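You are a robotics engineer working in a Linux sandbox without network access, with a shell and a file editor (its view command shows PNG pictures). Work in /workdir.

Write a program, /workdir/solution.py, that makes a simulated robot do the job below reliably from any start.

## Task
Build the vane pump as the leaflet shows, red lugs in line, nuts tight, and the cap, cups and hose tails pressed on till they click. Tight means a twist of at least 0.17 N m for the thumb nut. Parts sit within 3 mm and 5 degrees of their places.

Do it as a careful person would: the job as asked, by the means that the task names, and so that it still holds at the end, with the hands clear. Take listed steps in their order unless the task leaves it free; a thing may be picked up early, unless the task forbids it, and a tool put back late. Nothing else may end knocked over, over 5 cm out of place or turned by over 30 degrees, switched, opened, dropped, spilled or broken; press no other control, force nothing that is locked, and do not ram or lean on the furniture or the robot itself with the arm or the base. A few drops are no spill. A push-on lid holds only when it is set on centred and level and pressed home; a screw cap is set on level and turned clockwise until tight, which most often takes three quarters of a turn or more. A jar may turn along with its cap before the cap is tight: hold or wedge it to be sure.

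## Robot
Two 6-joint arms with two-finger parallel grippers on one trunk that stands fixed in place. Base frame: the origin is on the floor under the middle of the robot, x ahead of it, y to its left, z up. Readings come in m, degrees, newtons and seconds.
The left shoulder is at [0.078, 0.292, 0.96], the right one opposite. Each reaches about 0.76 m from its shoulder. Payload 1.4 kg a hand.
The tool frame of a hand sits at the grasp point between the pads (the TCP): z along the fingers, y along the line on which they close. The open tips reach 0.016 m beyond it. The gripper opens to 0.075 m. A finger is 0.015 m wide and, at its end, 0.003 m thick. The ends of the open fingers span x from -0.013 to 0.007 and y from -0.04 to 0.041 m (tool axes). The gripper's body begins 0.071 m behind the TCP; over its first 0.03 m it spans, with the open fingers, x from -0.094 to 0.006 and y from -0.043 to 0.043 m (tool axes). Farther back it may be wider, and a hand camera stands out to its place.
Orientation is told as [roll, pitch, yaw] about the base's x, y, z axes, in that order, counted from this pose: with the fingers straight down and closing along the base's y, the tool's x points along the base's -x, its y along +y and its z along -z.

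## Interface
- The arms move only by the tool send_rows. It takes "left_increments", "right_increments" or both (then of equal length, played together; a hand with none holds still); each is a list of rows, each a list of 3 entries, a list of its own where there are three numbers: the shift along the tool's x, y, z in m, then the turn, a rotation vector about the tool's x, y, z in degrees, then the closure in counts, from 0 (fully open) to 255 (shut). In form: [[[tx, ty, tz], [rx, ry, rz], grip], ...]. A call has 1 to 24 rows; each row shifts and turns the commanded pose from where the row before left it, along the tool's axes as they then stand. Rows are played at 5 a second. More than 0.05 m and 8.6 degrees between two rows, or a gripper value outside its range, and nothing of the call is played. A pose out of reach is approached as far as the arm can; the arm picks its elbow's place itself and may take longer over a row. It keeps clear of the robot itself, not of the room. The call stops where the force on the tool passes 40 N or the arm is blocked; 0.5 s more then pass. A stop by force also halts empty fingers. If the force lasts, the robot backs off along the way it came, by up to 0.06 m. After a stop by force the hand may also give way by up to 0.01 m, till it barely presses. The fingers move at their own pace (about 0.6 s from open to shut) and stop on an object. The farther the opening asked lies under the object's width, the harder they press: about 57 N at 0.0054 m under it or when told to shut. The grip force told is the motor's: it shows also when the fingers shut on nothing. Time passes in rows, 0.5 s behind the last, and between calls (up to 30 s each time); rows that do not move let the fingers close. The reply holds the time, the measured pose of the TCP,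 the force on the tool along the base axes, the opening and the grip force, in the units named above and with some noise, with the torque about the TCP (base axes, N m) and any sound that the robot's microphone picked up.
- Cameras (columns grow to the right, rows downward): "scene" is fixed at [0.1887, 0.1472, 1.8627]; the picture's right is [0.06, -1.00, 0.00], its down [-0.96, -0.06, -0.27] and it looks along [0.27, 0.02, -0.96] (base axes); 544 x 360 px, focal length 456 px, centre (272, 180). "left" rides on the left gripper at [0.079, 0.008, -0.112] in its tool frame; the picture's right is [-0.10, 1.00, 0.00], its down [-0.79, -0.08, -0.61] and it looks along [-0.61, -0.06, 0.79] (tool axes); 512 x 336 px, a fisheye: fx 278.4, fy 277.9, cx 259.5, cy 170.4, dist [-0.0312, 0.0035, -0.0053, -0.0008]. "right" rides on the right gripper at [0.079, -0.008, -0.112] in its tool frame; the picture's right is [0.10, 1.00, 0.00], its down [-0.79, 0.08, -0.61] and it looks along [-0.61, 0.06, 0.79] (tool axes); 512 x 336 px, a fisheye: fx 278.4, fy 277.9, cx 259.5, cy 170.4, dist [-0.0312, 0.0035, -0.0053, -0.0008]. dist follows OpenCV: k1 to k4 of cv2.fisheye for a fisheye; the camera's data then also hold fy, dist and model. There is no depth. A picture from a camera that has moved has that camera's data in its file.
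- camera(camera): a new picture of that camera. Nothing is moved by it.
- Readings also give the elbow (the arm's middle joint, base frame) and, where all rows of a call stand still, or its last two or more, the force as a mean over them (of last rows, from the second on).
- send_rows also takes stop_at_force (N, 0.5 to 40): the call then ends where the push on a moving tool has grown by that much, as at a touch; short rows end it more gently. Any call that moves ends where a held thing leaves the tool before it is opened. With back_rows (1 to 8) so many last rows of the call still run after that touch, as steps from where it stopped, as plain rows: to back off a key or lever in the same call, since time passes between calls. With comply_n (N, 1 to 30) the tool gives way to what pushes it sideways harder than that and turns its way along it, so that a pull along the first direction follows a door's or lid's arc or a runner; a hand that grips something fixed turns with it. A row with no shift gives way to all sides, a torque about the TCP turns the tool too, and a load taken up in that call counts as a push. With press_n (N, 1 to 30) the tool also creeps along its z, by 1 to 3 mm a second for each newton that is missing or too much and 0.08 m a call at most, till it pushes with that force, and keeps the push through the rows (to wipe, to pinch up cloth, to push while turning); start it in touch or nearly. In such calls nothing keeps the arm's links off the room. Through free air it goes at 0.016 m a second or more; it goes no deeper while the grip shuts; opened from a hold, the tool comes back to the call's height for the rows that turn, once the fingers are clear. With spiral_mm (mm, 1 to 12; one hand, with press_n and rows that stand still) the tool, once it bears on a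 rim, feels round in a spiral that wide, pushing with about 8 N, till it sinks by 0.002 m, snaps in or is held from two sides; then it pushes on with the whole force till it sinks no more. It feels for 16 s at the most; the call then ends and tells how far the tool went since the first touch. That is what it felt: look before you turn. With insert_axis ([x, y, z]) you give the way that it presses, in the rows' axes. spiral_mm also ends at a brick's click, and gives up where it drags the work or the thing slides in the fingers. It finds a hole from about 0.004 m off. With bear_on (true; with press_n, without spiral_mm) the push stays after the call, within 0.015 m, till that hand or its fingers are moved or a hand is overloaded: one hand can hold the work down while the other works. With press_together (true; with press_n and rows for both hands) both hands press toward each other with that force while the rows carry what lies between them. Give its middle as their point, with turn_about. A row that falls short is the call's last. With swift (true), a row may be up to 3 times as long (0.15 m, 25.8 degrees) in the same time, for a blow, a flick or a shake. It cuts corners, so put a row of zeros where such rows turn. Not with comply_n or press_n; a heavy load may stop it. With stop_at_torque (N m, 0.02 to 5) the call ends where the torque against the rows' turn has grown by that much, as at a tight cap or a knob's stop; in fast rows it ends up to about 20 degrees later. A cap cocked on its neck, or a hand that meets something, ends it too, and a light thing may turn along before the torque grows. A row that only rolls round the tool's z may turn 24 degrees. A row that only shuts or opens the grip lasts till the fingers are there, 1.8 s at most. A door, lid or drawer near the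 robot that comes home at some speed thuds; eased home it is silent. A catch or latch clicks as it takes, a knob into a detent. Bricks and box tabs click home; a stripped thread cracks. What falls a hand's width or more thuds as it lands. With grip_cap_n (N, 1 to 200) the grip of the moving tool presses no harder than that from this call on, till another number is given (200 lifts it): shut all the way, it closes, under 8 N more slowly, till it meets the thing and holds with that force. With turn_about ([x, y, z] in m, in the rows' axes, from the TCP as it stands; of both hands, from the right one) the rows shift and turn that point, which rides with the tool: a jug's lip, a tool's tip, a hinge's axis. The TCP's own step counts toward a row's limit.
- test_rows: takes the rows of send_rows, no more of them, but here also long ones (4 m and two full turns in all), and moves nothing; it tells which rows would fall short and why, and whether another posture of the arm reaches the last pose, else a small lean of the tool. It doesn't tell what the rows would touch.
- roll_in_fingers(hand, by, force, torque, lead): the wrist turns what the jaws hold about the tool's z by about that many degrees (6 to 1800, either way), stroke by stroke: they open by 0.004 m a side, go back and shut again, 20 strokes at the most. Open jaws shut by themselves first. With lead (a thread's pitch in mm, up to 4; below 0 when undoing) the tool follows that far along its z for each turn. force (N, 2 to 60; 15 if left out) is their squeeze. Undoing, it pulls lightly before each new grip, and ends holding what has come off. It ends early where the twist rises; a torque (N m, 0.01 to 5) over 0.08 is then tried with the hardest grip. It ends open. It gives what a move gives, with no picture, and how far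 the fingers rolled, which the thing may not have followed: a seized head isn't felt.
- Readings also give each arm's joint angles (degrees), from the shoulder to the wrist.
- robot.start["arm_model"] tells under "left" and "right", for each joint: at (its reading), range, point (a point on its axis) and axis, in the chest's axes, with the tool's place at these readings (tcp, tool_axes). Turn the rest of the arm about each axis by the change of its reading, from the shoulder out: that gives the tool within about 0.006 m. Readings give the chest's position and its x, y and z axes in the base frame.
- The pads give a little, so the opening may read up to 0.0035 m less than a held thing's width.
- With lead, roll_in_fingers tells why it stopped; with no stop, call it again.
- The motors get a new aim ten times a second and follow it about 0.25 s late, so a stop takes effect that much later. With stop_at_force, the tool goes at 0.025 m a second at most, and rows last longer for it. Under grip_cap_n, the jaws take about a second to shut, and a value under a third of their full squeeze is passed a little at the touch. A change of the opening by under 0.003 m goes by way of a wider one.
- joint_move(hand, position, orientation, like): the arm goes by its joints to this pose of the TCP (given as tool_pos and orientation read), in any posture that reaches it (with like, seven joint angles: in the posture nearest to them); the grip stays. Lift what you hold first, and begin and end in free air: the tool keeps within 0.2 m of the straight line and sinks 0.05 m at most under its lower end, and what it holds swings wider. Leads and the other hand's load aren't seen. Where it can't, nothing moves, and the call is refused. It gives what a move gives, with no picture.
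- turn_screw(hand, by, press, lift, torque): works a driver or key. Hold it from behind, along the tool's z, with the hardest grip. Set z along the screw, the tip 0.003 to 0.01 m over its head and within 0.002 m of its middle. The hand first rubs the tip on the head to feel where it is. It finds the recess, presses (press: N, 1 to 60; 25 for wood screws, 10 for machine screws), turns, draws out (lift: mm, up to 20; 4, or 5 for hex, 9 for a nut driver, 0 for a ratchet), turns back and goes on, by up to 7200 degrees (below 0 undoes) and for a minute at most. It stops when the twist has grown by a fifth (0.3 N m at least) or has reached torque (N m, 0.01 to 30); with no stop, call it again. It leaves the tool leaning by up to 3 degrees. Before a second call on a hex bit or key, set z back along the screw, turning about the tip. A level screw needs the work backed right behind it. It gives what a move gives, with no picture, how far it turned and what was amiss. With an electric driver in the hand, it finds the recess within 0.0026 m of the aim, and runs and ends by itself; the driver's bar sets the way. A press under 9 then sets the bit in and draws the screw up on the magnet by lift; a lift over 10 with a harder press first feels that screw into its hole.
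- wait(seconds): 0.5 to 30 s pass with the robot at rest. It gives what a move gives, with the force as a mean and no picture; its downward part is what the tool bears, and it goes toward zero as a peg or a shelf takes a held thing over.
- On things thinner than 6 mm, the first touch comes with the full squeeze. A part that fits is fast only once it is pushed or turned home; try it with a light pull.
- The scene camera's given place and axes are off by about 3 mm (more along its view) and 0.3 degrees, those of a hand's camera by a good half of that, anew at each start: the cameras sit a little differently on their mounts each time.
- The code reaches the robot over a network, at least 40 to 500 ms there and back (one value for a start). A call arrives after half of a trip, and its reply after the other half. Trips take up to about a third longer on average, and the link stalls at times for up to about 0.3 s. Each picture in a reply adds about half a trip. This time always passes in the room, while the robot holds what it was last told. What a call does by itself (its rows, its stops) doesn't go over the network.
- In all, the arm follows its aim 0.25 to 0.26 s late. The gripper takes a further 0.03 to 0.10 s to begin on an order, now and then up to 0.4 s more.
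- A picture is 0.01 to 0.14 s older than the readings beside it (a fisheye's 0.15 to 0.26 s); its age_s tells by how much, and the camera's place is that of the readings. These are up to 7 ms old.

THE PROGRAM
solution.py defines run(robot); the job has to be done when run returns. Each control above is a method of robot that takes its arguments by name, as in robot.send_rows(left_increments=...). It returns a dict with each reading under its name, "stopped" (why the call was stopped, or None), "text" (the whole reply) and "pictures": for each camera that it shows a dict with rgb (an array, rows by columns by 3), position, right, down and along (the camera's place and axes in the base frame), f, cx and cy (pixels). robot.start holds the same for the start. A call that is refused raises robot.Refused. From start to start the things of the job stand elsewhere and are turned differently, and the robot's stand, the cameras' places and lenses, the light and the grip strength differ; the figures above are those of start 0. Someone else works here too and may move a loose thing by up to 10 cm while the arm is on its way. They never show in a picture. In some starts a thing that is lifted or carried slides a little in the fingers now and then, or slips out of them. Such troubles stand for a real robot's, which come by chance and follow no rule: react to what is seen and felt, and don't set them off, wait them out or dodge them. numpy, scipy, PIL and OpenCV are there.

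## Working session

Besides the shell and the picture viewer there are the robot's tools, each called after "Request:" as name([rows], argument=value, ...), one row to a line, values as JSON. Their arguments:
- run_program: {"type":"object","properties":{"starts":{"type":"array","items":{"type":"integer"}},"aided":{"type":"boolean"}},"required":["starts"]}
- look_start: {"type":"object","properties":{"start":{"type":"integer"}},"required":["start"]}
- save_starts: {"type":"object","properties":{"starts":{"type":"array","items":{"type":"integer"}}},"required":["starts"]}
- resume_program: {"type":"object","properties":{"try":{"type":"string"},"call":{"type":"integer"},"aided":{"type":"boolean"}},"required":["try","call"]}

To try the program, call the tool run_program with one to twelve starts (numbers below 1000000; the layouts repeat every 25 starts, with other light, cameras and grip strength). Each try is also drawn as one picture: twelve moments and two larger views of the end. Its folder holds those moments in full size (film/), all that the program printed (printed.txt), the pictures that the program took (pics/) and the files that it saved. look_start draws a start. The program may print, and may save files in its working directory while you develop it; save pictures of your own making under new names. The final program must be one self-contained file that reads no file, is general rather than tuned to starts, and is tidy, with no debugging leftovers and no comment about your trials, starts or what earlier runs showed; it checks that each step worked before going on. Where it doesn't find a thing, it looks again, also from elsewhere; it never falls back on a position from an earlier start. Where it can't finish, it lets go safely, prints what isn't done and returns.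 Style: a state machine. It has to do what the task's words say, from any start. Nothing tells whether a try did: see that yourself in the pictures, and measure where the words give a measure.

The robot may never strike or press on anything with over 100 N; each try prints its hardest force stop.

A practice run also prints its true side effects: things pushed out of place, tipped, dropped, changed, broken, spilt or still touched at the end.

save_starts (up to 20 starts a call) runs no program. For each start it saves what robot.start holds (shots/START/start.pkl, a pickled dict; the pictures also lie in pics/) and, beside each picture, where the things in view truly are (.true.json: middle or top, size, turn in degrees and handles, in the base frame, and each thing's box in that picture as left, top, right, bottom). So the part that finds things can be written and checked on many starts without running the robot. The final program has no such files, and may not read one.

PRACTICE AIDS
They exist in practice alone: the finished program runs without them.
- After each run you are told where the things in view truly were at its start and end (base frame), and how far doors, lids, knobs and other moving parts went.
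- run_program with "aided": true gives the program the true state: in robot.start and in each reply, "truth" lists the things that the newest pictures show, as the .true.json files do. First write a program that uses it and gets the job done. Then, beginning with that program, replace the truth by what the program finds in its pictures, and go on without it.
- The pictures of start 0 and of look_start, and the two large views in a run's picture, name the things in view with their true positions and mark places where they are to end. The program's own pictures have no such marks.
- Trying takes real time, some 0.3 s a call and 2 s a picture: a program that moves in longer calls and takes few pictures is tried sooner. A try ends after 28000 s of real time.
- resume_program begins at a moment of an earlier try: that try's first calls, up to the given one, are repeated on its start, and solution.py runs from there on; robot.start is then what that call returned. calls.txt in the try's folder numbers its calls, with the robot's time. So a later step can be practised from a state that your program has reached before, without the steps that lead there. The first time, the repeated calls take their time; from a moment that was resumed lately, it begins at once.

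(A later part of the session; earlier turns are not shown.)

View /workdir/v/a.png

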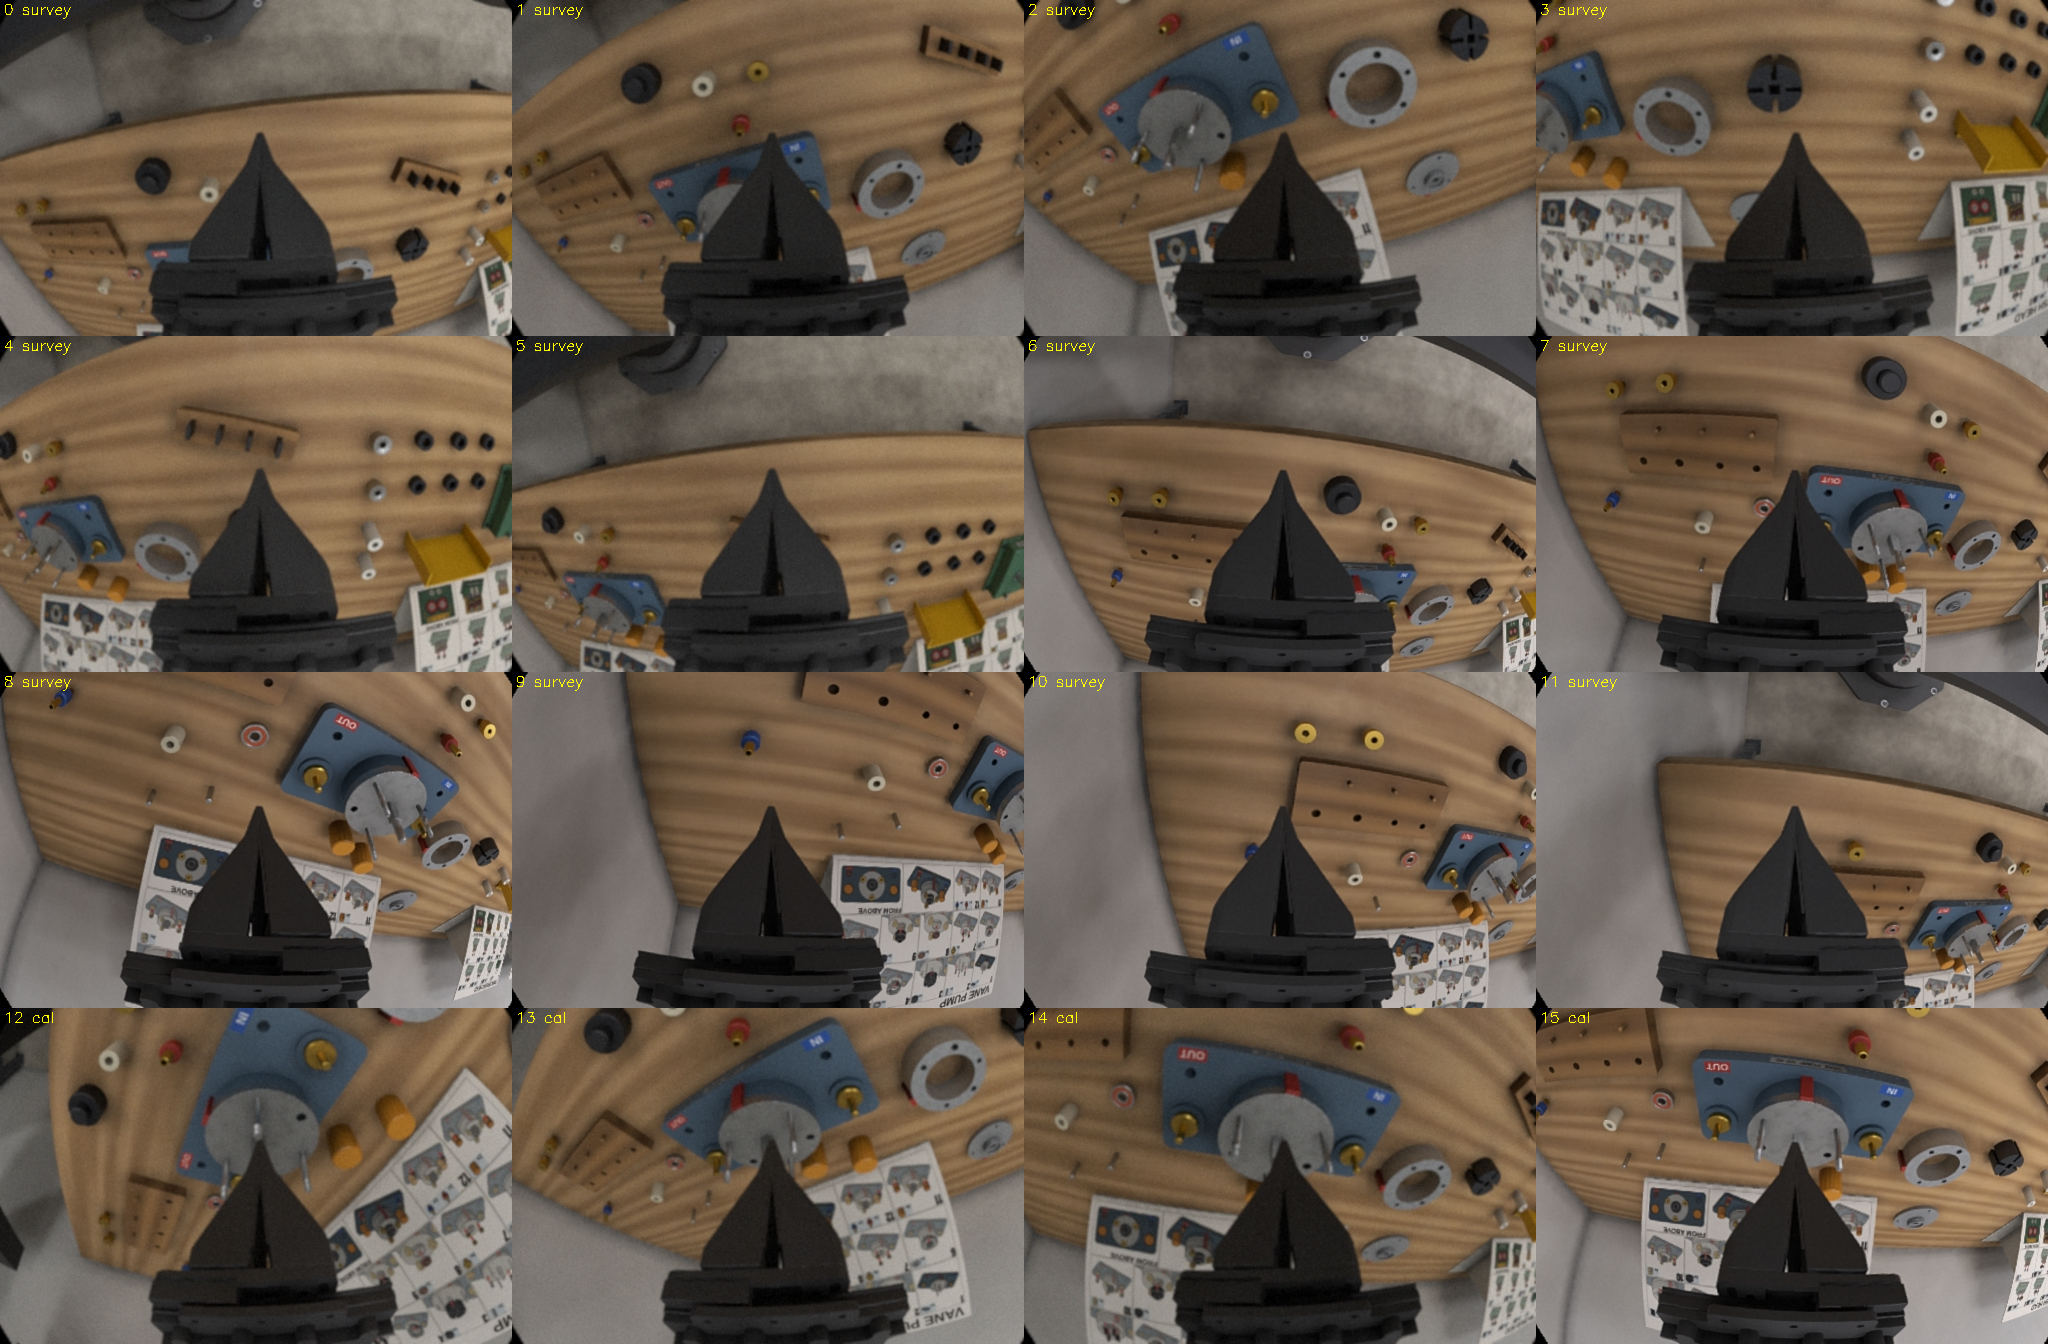

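Request:
run_program(starts=[2,3,4,5,6,7,8,9,10,11,12,13], aided=true)

```text
start 2: the program ran to its end; ended at 69 s after 43 calls; force stops 0; side effects: none; picture: runs/014_start2/film.png
truly, at the start (base frame, m): slotted rotor middle [0.634, 0.195, 0.755], turned -83.0 degrees; cylinder ring middle [0.516, 0.326, 0.755], turned -175.0 degrees; end plate middle [0.564, 0.467, 0.75], turned -79.0 degrees; carbon vane middle [0.388, 0.489, 0.763], turned -14.0 degrees; carbon vane middle [0.38, 0.458, 0.763], turned -14.0 degrees; carbon vane middle [0.372, 0.427, 0.763], turned -14.0 degrees; carbon vane middle [0.364, 0.396, 0.763], turned -14.0 degrees; dowel pin middle [0.382, -0.007, 0.754], turned 8.0 degrees; dowel pin middle [0.406, -0.305, 0.754], turned -16.0 degrees; ball bearing middle [0.611, -0.064, 0.744], turned -150.0 degrees; felt filter middle [0.587, -0.18, 0.753], turned 151.0 degrees; felt filter middle [0.732, -0.244, 0.753], turned 49.0 degrees; thumb nut middle [0.357, 0.163, 0.752], turned -148.0 degrees; thumb nut middle [0.48, -0.253, 0.769], turned -61.0 degrees; thumb nut middle [0.314, 0.058, 0.752], turned -17.0 degrees; blue hose tail middle [0.629, 0.002, 0.761], turned -5.0 degrees
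truly, at the end (base frame, m): slotted rotor middle [0.634, 0.195, 0.755], turned -83.0 degrees; cylinder ring middle [0.516, 0.326, 0.755], turned -175.0 degrees; end plate middle [0.564, 0.467, 0.75], turned -79.0 degrees; carbon vane middle [0.388, 0.489, 0.763], turned -14.0 degrees; carbon vane middle [0.38, 0.458, 0.763], turned -14.0 degrees; carbon vane middle [0.372, 0.427, 0.763], turned -14.0 degrees; carbon vane middle [0.364, 0.396, 0.763], turned -14.0 degrees; dowel pin middle [0.382, -0.007, 0.754], turned 8.0 degrees; dowel pin middle [0.406, -0.305, 0.754], turned -16.0 degrees; ball bearing middle [0.611, -0.064, 0.744], turned -150.0 degrees; felt filter middle [0.587, -0.18, 0.753], turned 151.0 degrees; felt filter middle [0.732, -0.244, 0.753], turned 49.0 degrees; thumb nut middle [0.357, 0.163, 0.752], turned -148.0 degrees; thumb nut middle [0.48, -0.253, 0.769], turned -61.0 degrees; thumb nut middle [0.314, 0.058, 0.752], turned -17.0 degrees; blue hose tail middle [0.629, 0.002, 0.761], turned -5.0 degrees

start 3: the program ran to its end; ended at 75 s after 43 calls; force stops 0; side effects: none; picture: runs/014_start3/film.png
truly, at the start (base frame, m): slotted rotor middle [0.571, -0.071, 0.755], turned -118.0 degrees; cylinder ring middle [0.461, 0.159, 0.755], turned -113.0 degrees; end plate middle [0.485, 0.337, 0.75], turned -75.0 degrees; carbon vane middle [0.319, 0.227, 0.763], turned -18.0 degrees; carbon vane middle [0.309, 0.196, 0.763], turned -18.0 degrees; carbon vane middle [0.299, 0.166, 0.763], turned -18.0 degrees; carbon vane middle [0.289, 0.136, 0.763], turned -18.0 degrees; dowel pin middle [0.431, -0.425, 0.754], turned -153.0 degrees; dowel pin middle [0.362, -0.064, 0.754], turned 48.0 degrees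; ball bearing middle [0.292, 0.025, 0.744], turned 28.0 degrees; felt filter middle [0.325, -0.076, 0.753], turned -150.0 degrees; felt filter middle [0.567, -0.254, 0.753], turned 122.0 degrees; thumb nut middle [0.341, -0.156, 0.752], turned 29.0 degrees; thumb nut middle [0.378, -0.393, 0.769], turned 154.0 degrees; thumb nut middle [0.45, -0.216, 0.752], turned -42.0 degrees; blue hose tail middle [0.529, -0.354, 0.761], turned -152.0 degrees
truly, at the end (base frame, m): slotted rotor middle [0.571, -0.071, 0.755], turned -118.0 degrees; cylinder ring middle [0.461, 0.159, 0.755], turned -113.0 degrees; end plate middle [0.485, 0.337, 0.75], turned -75.0 degrees; carbon vane middle [0.319, 0.227, 0.763], turned -18.0 degrees; carbon vane middle [0.309, 0.196, 0.763], turned -18.0 degrees; carbon vane middle [0.299, 0.166, 0.763], turned -18.0 degrees; carbon vane middle [0.289, 0.136, 0.763], turned -18.0 degrees; dowel pin middle [0.431, -0.425, 0.754], turned -153.0 degrees; dowel pin middle [0.362, -0.064, 0.754], turned 48.0 degrees; ball bearing middle [0.292, 0.025, 0.744], turned 28.0 degrees; felt filter middle [0.325, -0.076, 0.753], turned -150.0 degrees; felt filter middle [0.567, -0.254, 0.753], turned 122.0 degrees; thumb nut middle [0.341, -0.156, 0.752], turned 29.0 degrees; thumb nut middle [0.378, -0.393, 0.769], turned 154.0 degrees; thumb nut middle [0.45, -0.216, 0.752], turned -42.0 degrees; blue hose tail middle [0.529, -0.354, 0.761], turned -152.0 degrees

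start 4: the program ran to its end; ended at 63 s after 43 calls; force stops 0; side effects: none; picture: runs/014_start4/film.png
truly, at the start (base frame, m): slotted rotor middle [0.355, 0.185, 0.755], turned -174.0 degrees; cylinder ring middle [0.639, 0.183, 0.755], turned -111.0 degrees; end plate middle [0.668, 0.337, 0.75], turned 171.0 degrees; carbon vane middle [0.466, 0.271, 0.763], turned 17.0 degrees; carbon vane middle [0.475, 0.24, 0.763], turned 17.0 degrees; carbon vane middle [0.485, 0.21, 0.763], turned 17.0 degrees; carbon vane middle [0.494, 0.179, 0.763], turned 17.0 degrees; dowel pin middle [0.429, -0.139, 0.754], turned 84.0 degrees; ball bearing middle [0.35, -0.342, 0.744], turned 58.0 degrees; felt filter middle [0.62, -0.394, 0.753], turned -137.0 degrees; felt filter middle [0.703, -0.12, 0.753], turned -61.0 degrees; thumb nut middle [0.365, -0.273, 0.752], turned -146.0 degrees; thumb nut middle [0.402, -0.186, 0.752], turned -33.0 degrees; thumb nut middle [0.705, -0.347, 0.752], turned 47.0 degrees; blue hose tail middle [0.498, -0.475, 0.75], turned 5.0 degrees; red hose tail middle [0.455, -0.461, 0.761], turned -93.0 degrees
truly, at the end (base frame, m): slotted rotor middle [0.355, 0.185, 0.755], turned -174.0 degrees; cylinder ring middle [0.639, 0.183, 0.755], turned -111.0 degrees; end plate middle [0.668, 0.337, 0.75], turned 171.0 degrees; carbon vane middle [0.466, 0.271, 0.763], turned 17.0 degrees; carbon vane middle [0.475, 0.24, 0.763], turned 17.0 degrees; carbon vane middle [0.485, 0.21, 0.763], turned 17.0 degrees; carbon vane middle [0.494, 0.179, 0.763], turned 17.0 degrees; dowel pin middle [0.595, -0.195, 0.754], turned -24.0 degrees; dowel pin middle [0.429, -0.139, 0.754], turned 84.0 degrees; ball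 bearing middle [0.35, -0.342, 0.744], turned 58.0 degrees; felt filter middle [0.62, -0.394, 0.753], turned -137.0 degrees; felt filter middle [0.703, -0.12, 0.753], turned -61.0 degrees; thumb nut middle [0.365, -0.273, 0.752], turned -146.0 degrees; thumb nut middle [0.402, -0.186, 0.752], turned -33.0 degrees; thumb nut middle [0.705, -0.347, 0.752], turned 47.0 degrees; blue hose tail middle [0.498, -0.475, 0.75], turned 5.0 degrees

start 5: the program ran to its end; ended at 71 s after 43 calls; force stops 0; side effects: none; picture: runs/014_start5/film.png
truly, at the start (base frame, m): slotted rotor middle [0.299, 0.064, 0.755], turned -105.0 degrees; cylinder ring middle [0.491, 0.142, 0.755], turned -99.0 degrees; end plate middle [0.595, 0.335, 0.75], turned -143.0 degrees; carbon vane middle [0.343, 0.32, 0.763], turned -22.0 degrees; carbon vane middle [0.331, 0.29, 0.763], turned -22.0 degrees; carbon vane middle [0.319, 0.26, 0.763], turned -22.0 degrees; carbon vane middle [0.307, 0.231, 0.763], turned -22.0 degrees; dowel pin middle [0.538, -0.015, 0.754], turned 62.0 degrees; ball bearing middle [0.271, -0.083, 0.744], turned -142.0 degrees; felt filter middle [0.703, -0.307, 0.753], turned -127.0 degrees; felt filter middle [0.463, -0.256, 0.753], turned 45.0 degrees; thumb nut middle [0.443, -0.453, 0.752], turned -176.0 degrees; thumb nut middle [0.587, -0.166, 0.752], turned 61.0 degrees; thumb nut middle [0.375, -0.379, 0.769], turned 37.0 degrees; blue hose tail middle [0.597, -0.25, 0.761], turned 99.0 degrees; red hose tail middle [0.536, -0.45, 0.761], turned 75.0 degrees
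truly, at the end (base frame, m): slotted rotor middle [0.299, 0.064, 0.755], turned -105.0 degrees; cylinder ring middle [0.491, 0.142, 0.755], turned -99.0 degrees; end plate middle [0.595, 0.335, 0.75], turned -143.0 degrees; carbon vane middle [0.343, 0.32, 0.763], turned -22.0 degrees; carbon vane middle [0.331, 0.29, 0.763], turned -22.0 degrees; carbon vane middle [0.319, 0.26, 0.763], turned -22.0 degrees; carbon vane middle [0.307, 0.231, 0.763], turned -22.0 degrees; dowel pin middle [0.538, -0.015, 0.754], turned 62.0 degrees; ball bearing middle [0.271, -0.083, 0.744], turned -142.0 degrees; felt filter middle [0.703, -0.307, 0.753], turned -127.0 degrees; felt filter middle [0.463, -0.256, 0.753], turned 45.0 degrees; thumb nut middle [0.443, -0.453, 0.752], turned -176.0 degrees; thumb nut middle [0.587, -0.166, 0.752], turned 61.0 degrees; thumb nut middle [0.375, -0.379, 0.769], turned 37.0 degrees; blue hose tail middle [0.597, -0.25, 0.761], turned 99.0 degrees; red hose tail middle [0.536, -0.45, 0.761], turned 75.0 degrees

start 6: the program ran to its end; ended at 71 s after 43 calls; force stops 0; side effects: none; picture: runs/014_start6/film.png
truly, at the start (base frame, m): slotted rotor middle [0.573, 0.425, 0.755], turned 15.0 degrees; cylinder ring middle [0.598, 0.294, 0.755], turned -99.0 degrees; end plate middle [0.339, 0.367, 0.75], turned -29.0 degrees; carbon vane middle [0.454, 0.419, 0.763], turned -6.0 degrees; carbon vane middle [0.451, 0.387, 0.763], turned -6.0 degrees; carbon vane middle [0.448, 0.355, 0.763], turned -6.0 degrees; carbon vane middle [0.445, 0.324, 0.763], turned -6.0 degrees; dowel pin middle [0.384, -0.015, 0.754], turned -88.0 degrees; dowel pin middle [0.429, -0.066, 0.754], turned 88.0 degrees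; ball bearing middle [0.715, -0.25, 0.744], turned 84.0 degrees; felt filter middle [0.437, 0.079, 0.753], turned -46.0 degrees; felt filter middle [0.346, -0.33, 0.753], turned 43.0 degrees; thumb nut middle [0.358, -0.162, 0.752], turned 130.0 degrees; thumb nut middle [0.367, -0.256, 0.752], turned -41.0 degrees; thumb nut middle [0.465, -0.36, 0.752], turned -170.0 degrees; blue hose tail middle [0.654, -0.064, 0.761], turned -161.0 degrees
truly, at the end (base frame, m): slotted rotor middle [0.573, 0.425, 0.755], turned 15.0 degrees; cylinder ring middle [0.598, 0.294, 0.755], turned -99.0 degrees; end plate middle [0.339, 0.367, 0.75], turned -29.0 degrees; carbon vane middle [0.454, 0.419, 0.763], turned -6.0 degrees; carbon vane middle [0.451, 0.387, 0.763], turned -6.0 degrees; carbon vane middle [0.448, 0.355, 0.763], turned -6.0 degrees; carbon vane middle [0.445, 0.324, 0.763], turned -6.0 degrees; dowel pin middle [0.384, -0.015, 0.754], turned -88.0 degrees; dowel pin middle [0.429, -0.066, 0.754], turned 88.0 degrees; ball bearing middle [0.715, -0.25, 0.744], turned 84.0 degrees; felt filter middle [0.437, 0.079, 0.753], turned -46.0 degrees; felt filter middle [0.346, -0.33, 0.753], turned 43.0 degrees; thumb nut middle [0.358, -0.162, 0.752], turned 130.0 degrees; thumb nut middle [0.367, -0.256, 0.752], turned -41.0 degrees; thumb nut middle [0.465, -0.36, 0.752], turned -170.0 degrees; blue hose tail middle [0.654, -0.064, 0.761], turned -161.0 degrees

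start 7: the program ran to its end; ended at 79 s after 43 calls; force stops 0; side effects: none; picture: runs/014_start7/film.png
truly, at the start (base frame, m): slotted rotor middle [0.413, 0.169, 0.755], turned 88.0 degrees; cylinder ring middle [0.573, 0.182, 0.755], turned 89.0 degrees; end plate middle [0.517, 0.352, 0.75], turned 126.0 degrees; carbon vane middle [0.389, 0.35, 0.763], turned -22.0 degrees; carbon vane middle [0.377, 0.32, 0.763], turned -22.0 degrees; carbon vane middle [0.365, 0.291, 0.763], turned -22.0 degrees; carbon vane middle [0.353, 0.261, 0.763], turned -22.0 degrees; dowel pin middle [0.516, -0.278, 0.754], turned 31.0 degrees; ball bearing middle [0.613, -0.144, 0.744], turned 7.0 degrees; felt filter middle [0.355, -0.118, 0.753], turned -31.0 degrees; felt filter middle [0.657, -0.374, 0.753], turned -53.0 degrees; thumb nut middle [0.381, -0.033, 0.752], turned -33.0 degrees; thumb nut middle [0.354, 0.066, 0.752], turned 95.0 degrees; thumb nut middle [0.442, -0.211, 0.769], turned -167.0 degrees; red hose tail middle [0.401, -0.424, 0.761], turned 0.0 degrees; bearing cap middle [0.327, -0.259, 0.757], turned -105.0 degrees
truly, at the end (base frame, m): slotted rotor middle [0.413, 0.169, 0.755], turned 88.0 degrees; cylinder ring middle [0.573, 0.182, 0.755], turned 89.0 degrees; end plate middle [0.517, 0.352, 0.75], turned 126.0 degrees; carbon vane middle [0.389, 0.35, 0.763], turned -22.0 degrees; carbon vane middle [0.377, 0.32, 0.763], turned -22.0 degrees; carbon vane middle [0.365, 0.291, 0.763], turned -22.0 degrees; carbon vane middle [0.353, 0.261, 0.763], turned -22.0 degrees; dowel pin middle [0.65, -0.142, 0.754], turned -161.0 degrees; dowel pin middle [0.516, -0.278, 0.754], turned 31.0 degrees; ball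 bearing middle [0.613, -0.144, 0.744], turned 7.0 degrees; felt filter middle [0.355, -0.118, 0.753], turned -31.0 degrees; felt filter middle [0.657, -0.374, 0.753], turned -53.0 degrees; thumb nut middle [0.381, -0.033, 0.752], turned -33.0 degrees; thumb nut middle [0.354, 0.066, 0.752], turned 95.0 degrees; thumb nut middle [0.442, -0.211, 0.769], turned -167.0 degrees; blue hose tail middle [0.706, -0.331, 0.761], turned 69.0 degrees

start 8: the program ran to its end; ended at 85 s after 44 calls; force stops 0; side effects: none; picture: runs/014_start8/film.png
truly, at the start (base frame, m): slotted rotor middle [0.29, 0.149, 0.755], turned -122.0 degrees; cylinder ring middle [0.506, 0.204, 0.755], turned 42.0 degrees; end plate middle [0.534, 0.39, 0.75], turned 58.0 degrees; carbon vane middle [0.314, 0.379, 0.763], turned 19.0 degrees; carbon vane middle [0.324, 0.349, 0.763], turned 19.0 degrees; carbon vane middle [0.335, 0.319, 0.763], turned 19.0 degrees; carbon vane middle [0.346, 0.288, 0.763], turned 19.0 degrees; dowel pin middle [0.615, 0.005, 0.754], turned -174.0 degrees; dowel pin middle [0.669, -0.3, 0.754], turned -12.0 degrees; ball bearing middle [0.28, -0.211, 0.744], turned 62.0 degrees; felt filter middle [0.338, 0.023, 0.753], turned 67.0 degrees; felt filter middle [0.595, -0.118, 0.753], turned 33.0 degrees; thumb nut middle [0.545, 0.089, 0.752], turned -124.0 degrees; thumb nut middle [0.429, -0.227, 0.752], turned -114.0 degrees; thumb nut middle [0.548, -0.313, 0.752], turned 117.0 degrees; blue hose tail middle [0.599, -0.252, 0.761], turned 88.0 degrees
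truly, at the end (base frame, m): slotted rotor middle [0.29, 0.149, 0.755], turned -122.0 degrees; cylinder ring middle [0.506, 0.204, 0.755], turned 42.0 degrees; end plate middle [0.534, 0.39, 0.75], turned 58.0 degrees; carbon vane middle [0.314, 0.379, 0.763], turned 19.0 degrees; carbon vane middle [0.324, 0.349, 0.763], turned 19.0 degrees; carbon vane middle [0.335, 0.319, 0.763], turned 19.0 degrees; carbon vane middle [0.346, 0.288, 0.763], turned 19.0 degrees; dowel pin middle [0.669, -0.3, 0.754], turned -12.0 degrees; ball bearing middle [0.28, -0.211, 0.744], turned 62.0 degrees; felt filter middle [0.338, 0.023, 0.753], turned 67.0 degrees; felt filter middle [0.595, -0.118, 0.753], turned 33.0 degrees; thumb nut middle [0.545, 0.089, 0.752], turned -124.0 degrees; thumb nut middle [0.429, -0.227, 0.752], turned -114.0 degrees; thumb nut middle [0.548, -0.313, 0.752], turned 117.0 degrees; blue hose tail middle [0.599, -0.252, 0.761], turned 88.0 degrees; red hose tail middle [0.279, -0.109, 0.761], turned -148.0 degrees

start 9: the program ran to its end; ended at 86 s after 43 calls; force stops 0; side effects: none; picture: runs/014_start9/film.png
truly, at the start (base frame, m): slotted rotor middle [0.282, 0.24, 0.755], turned 1.0 degrees; cylinder ring middle [0.609, 0.381, 0.755], turned -126.0 degrees; end plate middle [0.251, 0.387, 0.75], turned 167.0 degrees; carbon vane middle [0.496, 0.424, 0.763], turned -9.0 degrees; carbon vane middle [0.49, 0.392, 0.763], turned -9.0 degrees; carbon vane middle [0.485, 0.36, 0.763], turned -9.0 degrees; carbon vane middle [0.48, 0.329, 0.763], turned -9.0 degrees; dowel pin middle [0.277, -0.307, 0.754], turned -72.0 degrees; dowel pin middle [0.482, -0.25, 0.754], turned 40.0 degrees; ball bearing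 middle [0.291, 0.03, 0.744], turned -56.0 degrees; felt filter middle [0.249, -0.074, 0.753], turned 69.0 degrees; felt filter middle [0.562, -0.128, 0.753], turned -25.0 degrees; thumb nut middle [0.349, 0.064, 0.752], turned -39.0 degrees; thumb nut middle [0.612, -0.138, 0.752], turned 75.0 degrees; thumb nut middle [0.593, -0.229, 0.752], turned 145.0 degrees; blue hose tail middle [0.599, -0.337, 0.761], turned -89.0 degrees
truly, at the end (base frame, m): slotted rotor middle [0.282, 0.24, 0.755], turned 1.0 degrees; cylinder ring middle [0.609, 0.381, 0.755], turned -126.0 degrees; end plate middle [0.251, 0.387, 0.75], turned 167.0 degrees; carbon vane middle [0.496, 0.424, 0.763], turned -9.0 degrees; carbon vane middle [0.49, 0.392, 0.763], turned -9.0 degrees; carbon vane middle [0.485, 0.36, 0.763], turned -9.0 degrees; carbon vane middle [0.48, 0.329, 0.763], turned -9.0 degrees; dowel pin middle [0.277, -0.307, 0.754], turned -72.0 degrees; dowel pin middle [0.482, -0.25, 0.754], turned 40.0 degrees; ball bearing middle [0.291, 0.03, 0.744], turned -56.0 degrees; felt filter middle [0.249, -0.074, 0.753], turned 69.0 degrees; felt filter middle [0.562, -0.128, 0.753], turned -25.0 degrees; thumb nut middle [0.349, 0.064, 0.752], turned -39.0 degrees; thumb nut middle [0.612, -0.138, 0.752], turned 75.0 degrees; thumb nut middle [0.593, -0.229, 0.752], turned 145.0 degrees; blue hose tail middle [0.599, -0.337, 0.761], turned -89.0 degrees

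start 10: the program ran to its end; ended at 78 s after 43 calls; force stops 0; side effects: none; picture: runs/014_start10/film.png
truly, at the start (base frame, m): slotted rotor middle [0.262, 0.308, 0.755], turned -132.0 degrees; cylinder ring middle [0.534, 0.325, 0.755], turned -98.0 degrees; end plate middle [0.539, 0.486, 0.75], turned -34.0 degrees; carbon vane middle [0.394, 0.514, 0.763], turned -13.0 degrees; carbon vane middle [0.386, 0.483, 0.763], turned -13.0 degrees; carbon vane middle [0.379, 0.451, 0.763], turned -13.0 degrees; carbon vane middle [0.372, 0.42, 0.763], turned -13.0 degrees; dowel pin middle [0.225, 0.014, 0.754], turned 138.0 degrees; ball bearing middle [0.409, 0.332, 0.744], turned 178.0 degrees; felt filter middle [0.57, 0.015, 0.753], turned -25.0 degrees; felt filter middle [0.564, -0.062, 0.753], turned 85.0 degrees; thumb nut middle [0.483, -0.054, 0.752], turned 150.0 degrees; thumb nut middle [0.342, 0.084, 0.752], turned -41.0 degrees; thumb nut middle [0.277, -0.193, 0.752], turned 175.0 degrees; blue hose tail middle [0.571, -0.142, 0.761], turned 64.0 degrees; red hose tail middle [0.425, -0.309, 0.761], turned -8.0 degrees
truly, at the end (base frame, m): slotted rotor middle [0.262, 0.308, 0.755], turned -132.0 degrees; cylinder ring middle [0.534, 0.325, 0.755], turned -98.0 degrees; end plate middle [0.539, 0.486, 0.75], turned -34.0 degrees; carbon vane middle [0.394, 0.514, 0.763], turned -13.0 degrees; carbon vane middle [0.386, 0.483, 0.763], turned -13.0 degrees; carbon vane middle [0.379, 0.451, 0.763], turned -13.0 degrees; carbon vane middle [0.372, 0.42, 0.763], turned -13.0 degrees; dowel pin middle [0.225, 0.014, 0.754], turned 138.0 degrees; dowel pin middle [0.599, -0.027, 0.754], turned -143.0 degrees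; ball bearing middle [0.409, 0.332, 0.744], turned 178.0 degrees; felt filter middle [0.57, 0.015, 0.753], turned -25.0 degrees; felt filter middle [0.564, -0.062, 0.753], turned 85.0 degrees; thumb nut middle [0.483, -0.054, 0.752], turned 150.0 degrees; thumb nut middle [0.342, 0.084, 0.752], turned -41.0 degrees; thumb nut middle [0.277, -0.193, 0.752], turned 175.0 degrees; blue hose tail middle [0.571, -0.142, 0.761], turned 64.0 degrees

start 11: the program ran to its end; ended at 84 s after 43 calls; force stops 0; side effects: none; picture: runs/014_start11/film.png
truly, at the start (base frame, m): slotted rotor middle [0.256, 0.422, 0.755], turned -79.0 degrees; cylinder ring middle [0.452, 0.308, 0.755], turned -86.0 degrees; end plate middle [0.489, 0.494, 0.75], turned 107.0 degrees; carbon vane middle [0.357, 0.441, 0.763], turned -17.0 degrees; carbon vane middle [0.348, 0.41, 0.763], turned -17.0 degrees; carbon vane middle [0.338, 0.38, 0.763], turned -17.0 degrees; carbon vane middle [0.329, 0.349, 0.763], turned -17.0 degrees; dowel pin middle [0.312, 0.085, 0.754], turned -81.0 degrees; dowel pin middle [0.223, -0.071, 0.754], turned -8.0 degrees; ball bearing middle [0.59, -0.249, 0.744], turned 24.0 degrees; felt filter middle [0.272, -0.063, 0.753], turned 79.0 degrees; felt filter middle [0.6, 0.065, 0.753], turned 25.0 degrees; thumb nut middle [0.323, 0.013, 0.752], turned -62.0 degrees; thumb nut middle [0.483, -0.111, 0.752], turned -64.0 degrees; thumb nut middle [0.61, -0.154, 0.752], turned -53.0 degrees; blue hose tail middle [0.328, 0.141, 0.761], turned -82.0 degrees
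truly, at the end (base frame, m): slotted rotor middle [0.256, 0.422, 0.755], turned -79.0 degrees; cylinder ring middle [0.452, 0.308, 0.755], turned -86.0 degrees; end plate middle [0.489, 0.494, 0.75], turned 107.0 degrees; carbon vane middle [0.357, 0.441, 0.763], turned -17.0 degrees; carbon vane middle [0.348, 0.41, 0.763], turned -17.0 degrees; carbon vane middle [0.338, 0.38, 0.763], turned -17.0 degrees; carbon vane middle [0.329, 0.349, 0.763], turned -17.0 degrees; dowel pin middle [0.312, 0.085, 0.754], turned -81.0 degrees; dowel pin middle [0.223, -0.071, 0.754], turned -8.0 degrees; ball bearing middle [0.59, -0.249, 0.744], turned 24.0 degrees; felt filter middle [0.272, -0.063, 0.753], turned 79.0 degrees; felt filter middle [0.6, 0.065, 0.753], turned 25.0 degrees; thumb nut middle [0.323, 0.013, 0.752], turned -62.0 degrees; thumb nut middle [0.483, -0.111, 0.752], turned -64.0 degrees; thumb nut middle [0.61, -0.154, 0.752], turned -53.0 degrees; blue hose tail middle [0.328, 0.141, 0.761], turned -82.0 degrees

start 12: the program ran to its end; ended at 85 s after 43 calls; force stops 0; side effects: none; picture: runs/014_start12/film.png
truly, at the start (base frame, m): slotted rotor middle [0.365, 0.248, 0.755], turned 78.0 degrees; cylinder ring middle [0.566, 0.304, 0.755], turned 159.0 degrees; end plate middle [0.572, 0.489, 0.75], turned -169.0 degrees; carbon vane middle [0.384, 0.472, 0.763], turned 6.0 degrees; carbon vane middle [0.388, 0.44, 0.763], turned 6.0 degrees; carbon vane middle [0.391, 0.408, 0.763], turned 6.0 degrees; carbon vane middle [0.394, 0.376, 0.763], turned 6.0 degrees; dowel pin middle [0.591, 0.065, 0.754], turned -124.0 degrees; dowel pin middle [0.525, -0.2, 0.754], turned -108.0 degrees; ball bearing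 middle [0.756, -0.19, 0.744], turned 9.0 degrees; felt filter middle [0.33, -0.215, 0.753], turned 169.0 degrees; felt filter middle [0.62, -0.198, 0.753], turned -54.0 degrees; thumb nut middle [0.367, 0.095, 0.752], turned 8.0 degrees; thumb nut middle [0.551, -0.267, 0.752], turned -11.0 degrees; thumb nut middle [0.33, 0.053, 0.752], turned 80.0 degrees; blue hose tail middle [0.662, -0.267, 0.761], turned 80.0 degrees
truly, at the end (base frame, m): slotted rotor middle [0.365, 0.248, 0.755], turned 78.0 degrees; cylinder ring middle [0.566, 0.304, 0.755], turned 159.0 degrees; end plate middle [0.572, 0.489, 0.75], turned -169.0 degrees; carbon vane middle [0.384, 0.472, 0.763], turned 6.0 degrees; carbon vane middle [0.388, 0.44, 0.763], turned 6.0 degrees; carbon vane middle [0.391, 0.408, 0.763], turned 6.0 degrees; carbon vane middle [0.394, 0.376, 0.763], turned 6.0 degrees; dowel pin middle [0.591, 0.065, 0.754], turned -124.0 degrees; dowel pin middle [0.525, -0.2, 0.754], turned -108.0 degrees; ball bearing middle [0.756, -0.19, 0.744], turned 9.0 degrees; felt filter middle [0.33, -0.215, 0.753], turned 169.0 degrees; felt filter middle [0.62, -0.198, 0.753], turned -54.0 degrees; thumb nut middle [0.367, 0.095, 0.752], turned 8.0 degrees; thumb nut middle [0.551, -0.267, 0.752], turned -11.0 degrees; thumb nut middle [0.33, 0.053, 0.752], turned 80.0 degrees; blue hose tail middle [0.662, -0.267, 0.761], turned 80.0 degrees

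start 13: the program ran to its end; ended at 78 s after 43 calls; force stops 0; side effects: none; picture: runs/014_start13/film.png
truly, at the start (base frame, m): slotted rotor middle [0.302, 0.059, 0.755], turned 153.0 degrees; cylinder ring middle [0.475, 0.305, 0.755], turned -120.0 degrees; end plate middle [0.532, 0.451, 0.75], turned 94.0 degrees; carbon vane middle [0.271, 0.423, 0.763], turned -16.0 degrees; carbon vane middle [0.262, 0.392, 0.763], turned -16.0 degrees; carbon vane middle [0.254, 0.361, 0.763], turned -16.0 degrees; carbon vane middle [0.245, 0.33, 0.763], turned -16.0 degrees; dowel pin middle [0.341, -0.284, 0.754], turned -24.0 degrees; dowel pin middle [0.518, -0.151, 0.754], turned -95.0 degrees; ball bearing middle [0.238, -0.048, 0.744], turned -126.0 degrees; felt filter middle [0.576, 0.011, 0.753], turned 91.0 degrees; felt filter middle [0.549, -0.074, 0.753], turned 180.0 degrees; thumb nut middle [0.325, 0.134, 0.752], turned 124.0 degrees; thumb nut middle [0.614, -0.249, 0.752], turned -164.0 degrees; thumb nut middle [0.331, -0.062, 0.769], turned 94.0 degrees; blue hose tail middle [0.231, -0.122, 0.761], turned 19.0 degrees
truly, at the end (base frame, m): slotted rotor middle [0.302, 0.059, 0.755], turned 153.0 degrees; cylinder ring middle [0.475, 0.305, 0.755], turned -120.0 degrees; end plate middle [0.532, 0.451, 0.75], turned 94.0 degrees; carbon vane middle [0.271, 0.423, 0.763], turned -16.0 degrees; carbon vane middle [0.262, 0.392, 0.763], turned -16.0 degrees; carbon vane middle [0.254, 0.361, 0.763], turned -16.0 degrees; carbon vane middle [0.245, 0.33, 0.763], turned -16.0 degrees; dowel pin middle [0.341, -0.284, 0.754], turned -24.0 degrees; dowel pin middle [0.518, -0.151, 0.754], turned -95.0 degrees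; ball bearing middle [0.238, -0.048, 0.744], turned -126.0 degrees; felt filter middle [0.576, 0.011, 0.753], turned 91.0 degrees; felt filter middle [0.549, -0.074, 0.753], turned 180.0 degrees; thumb nut middle [0.325, 0.134, 0.752], turned 124.0 degrees; thumb nut middle [0.614, -0.249, 0.752], turned -164.0 degrees; thumb nut middle [0.331, -0.062, 0.769], turned 94.0 degrees; blue hose tail middle [0.231, -0.122, 0.761], turned 19.0 degrees
```

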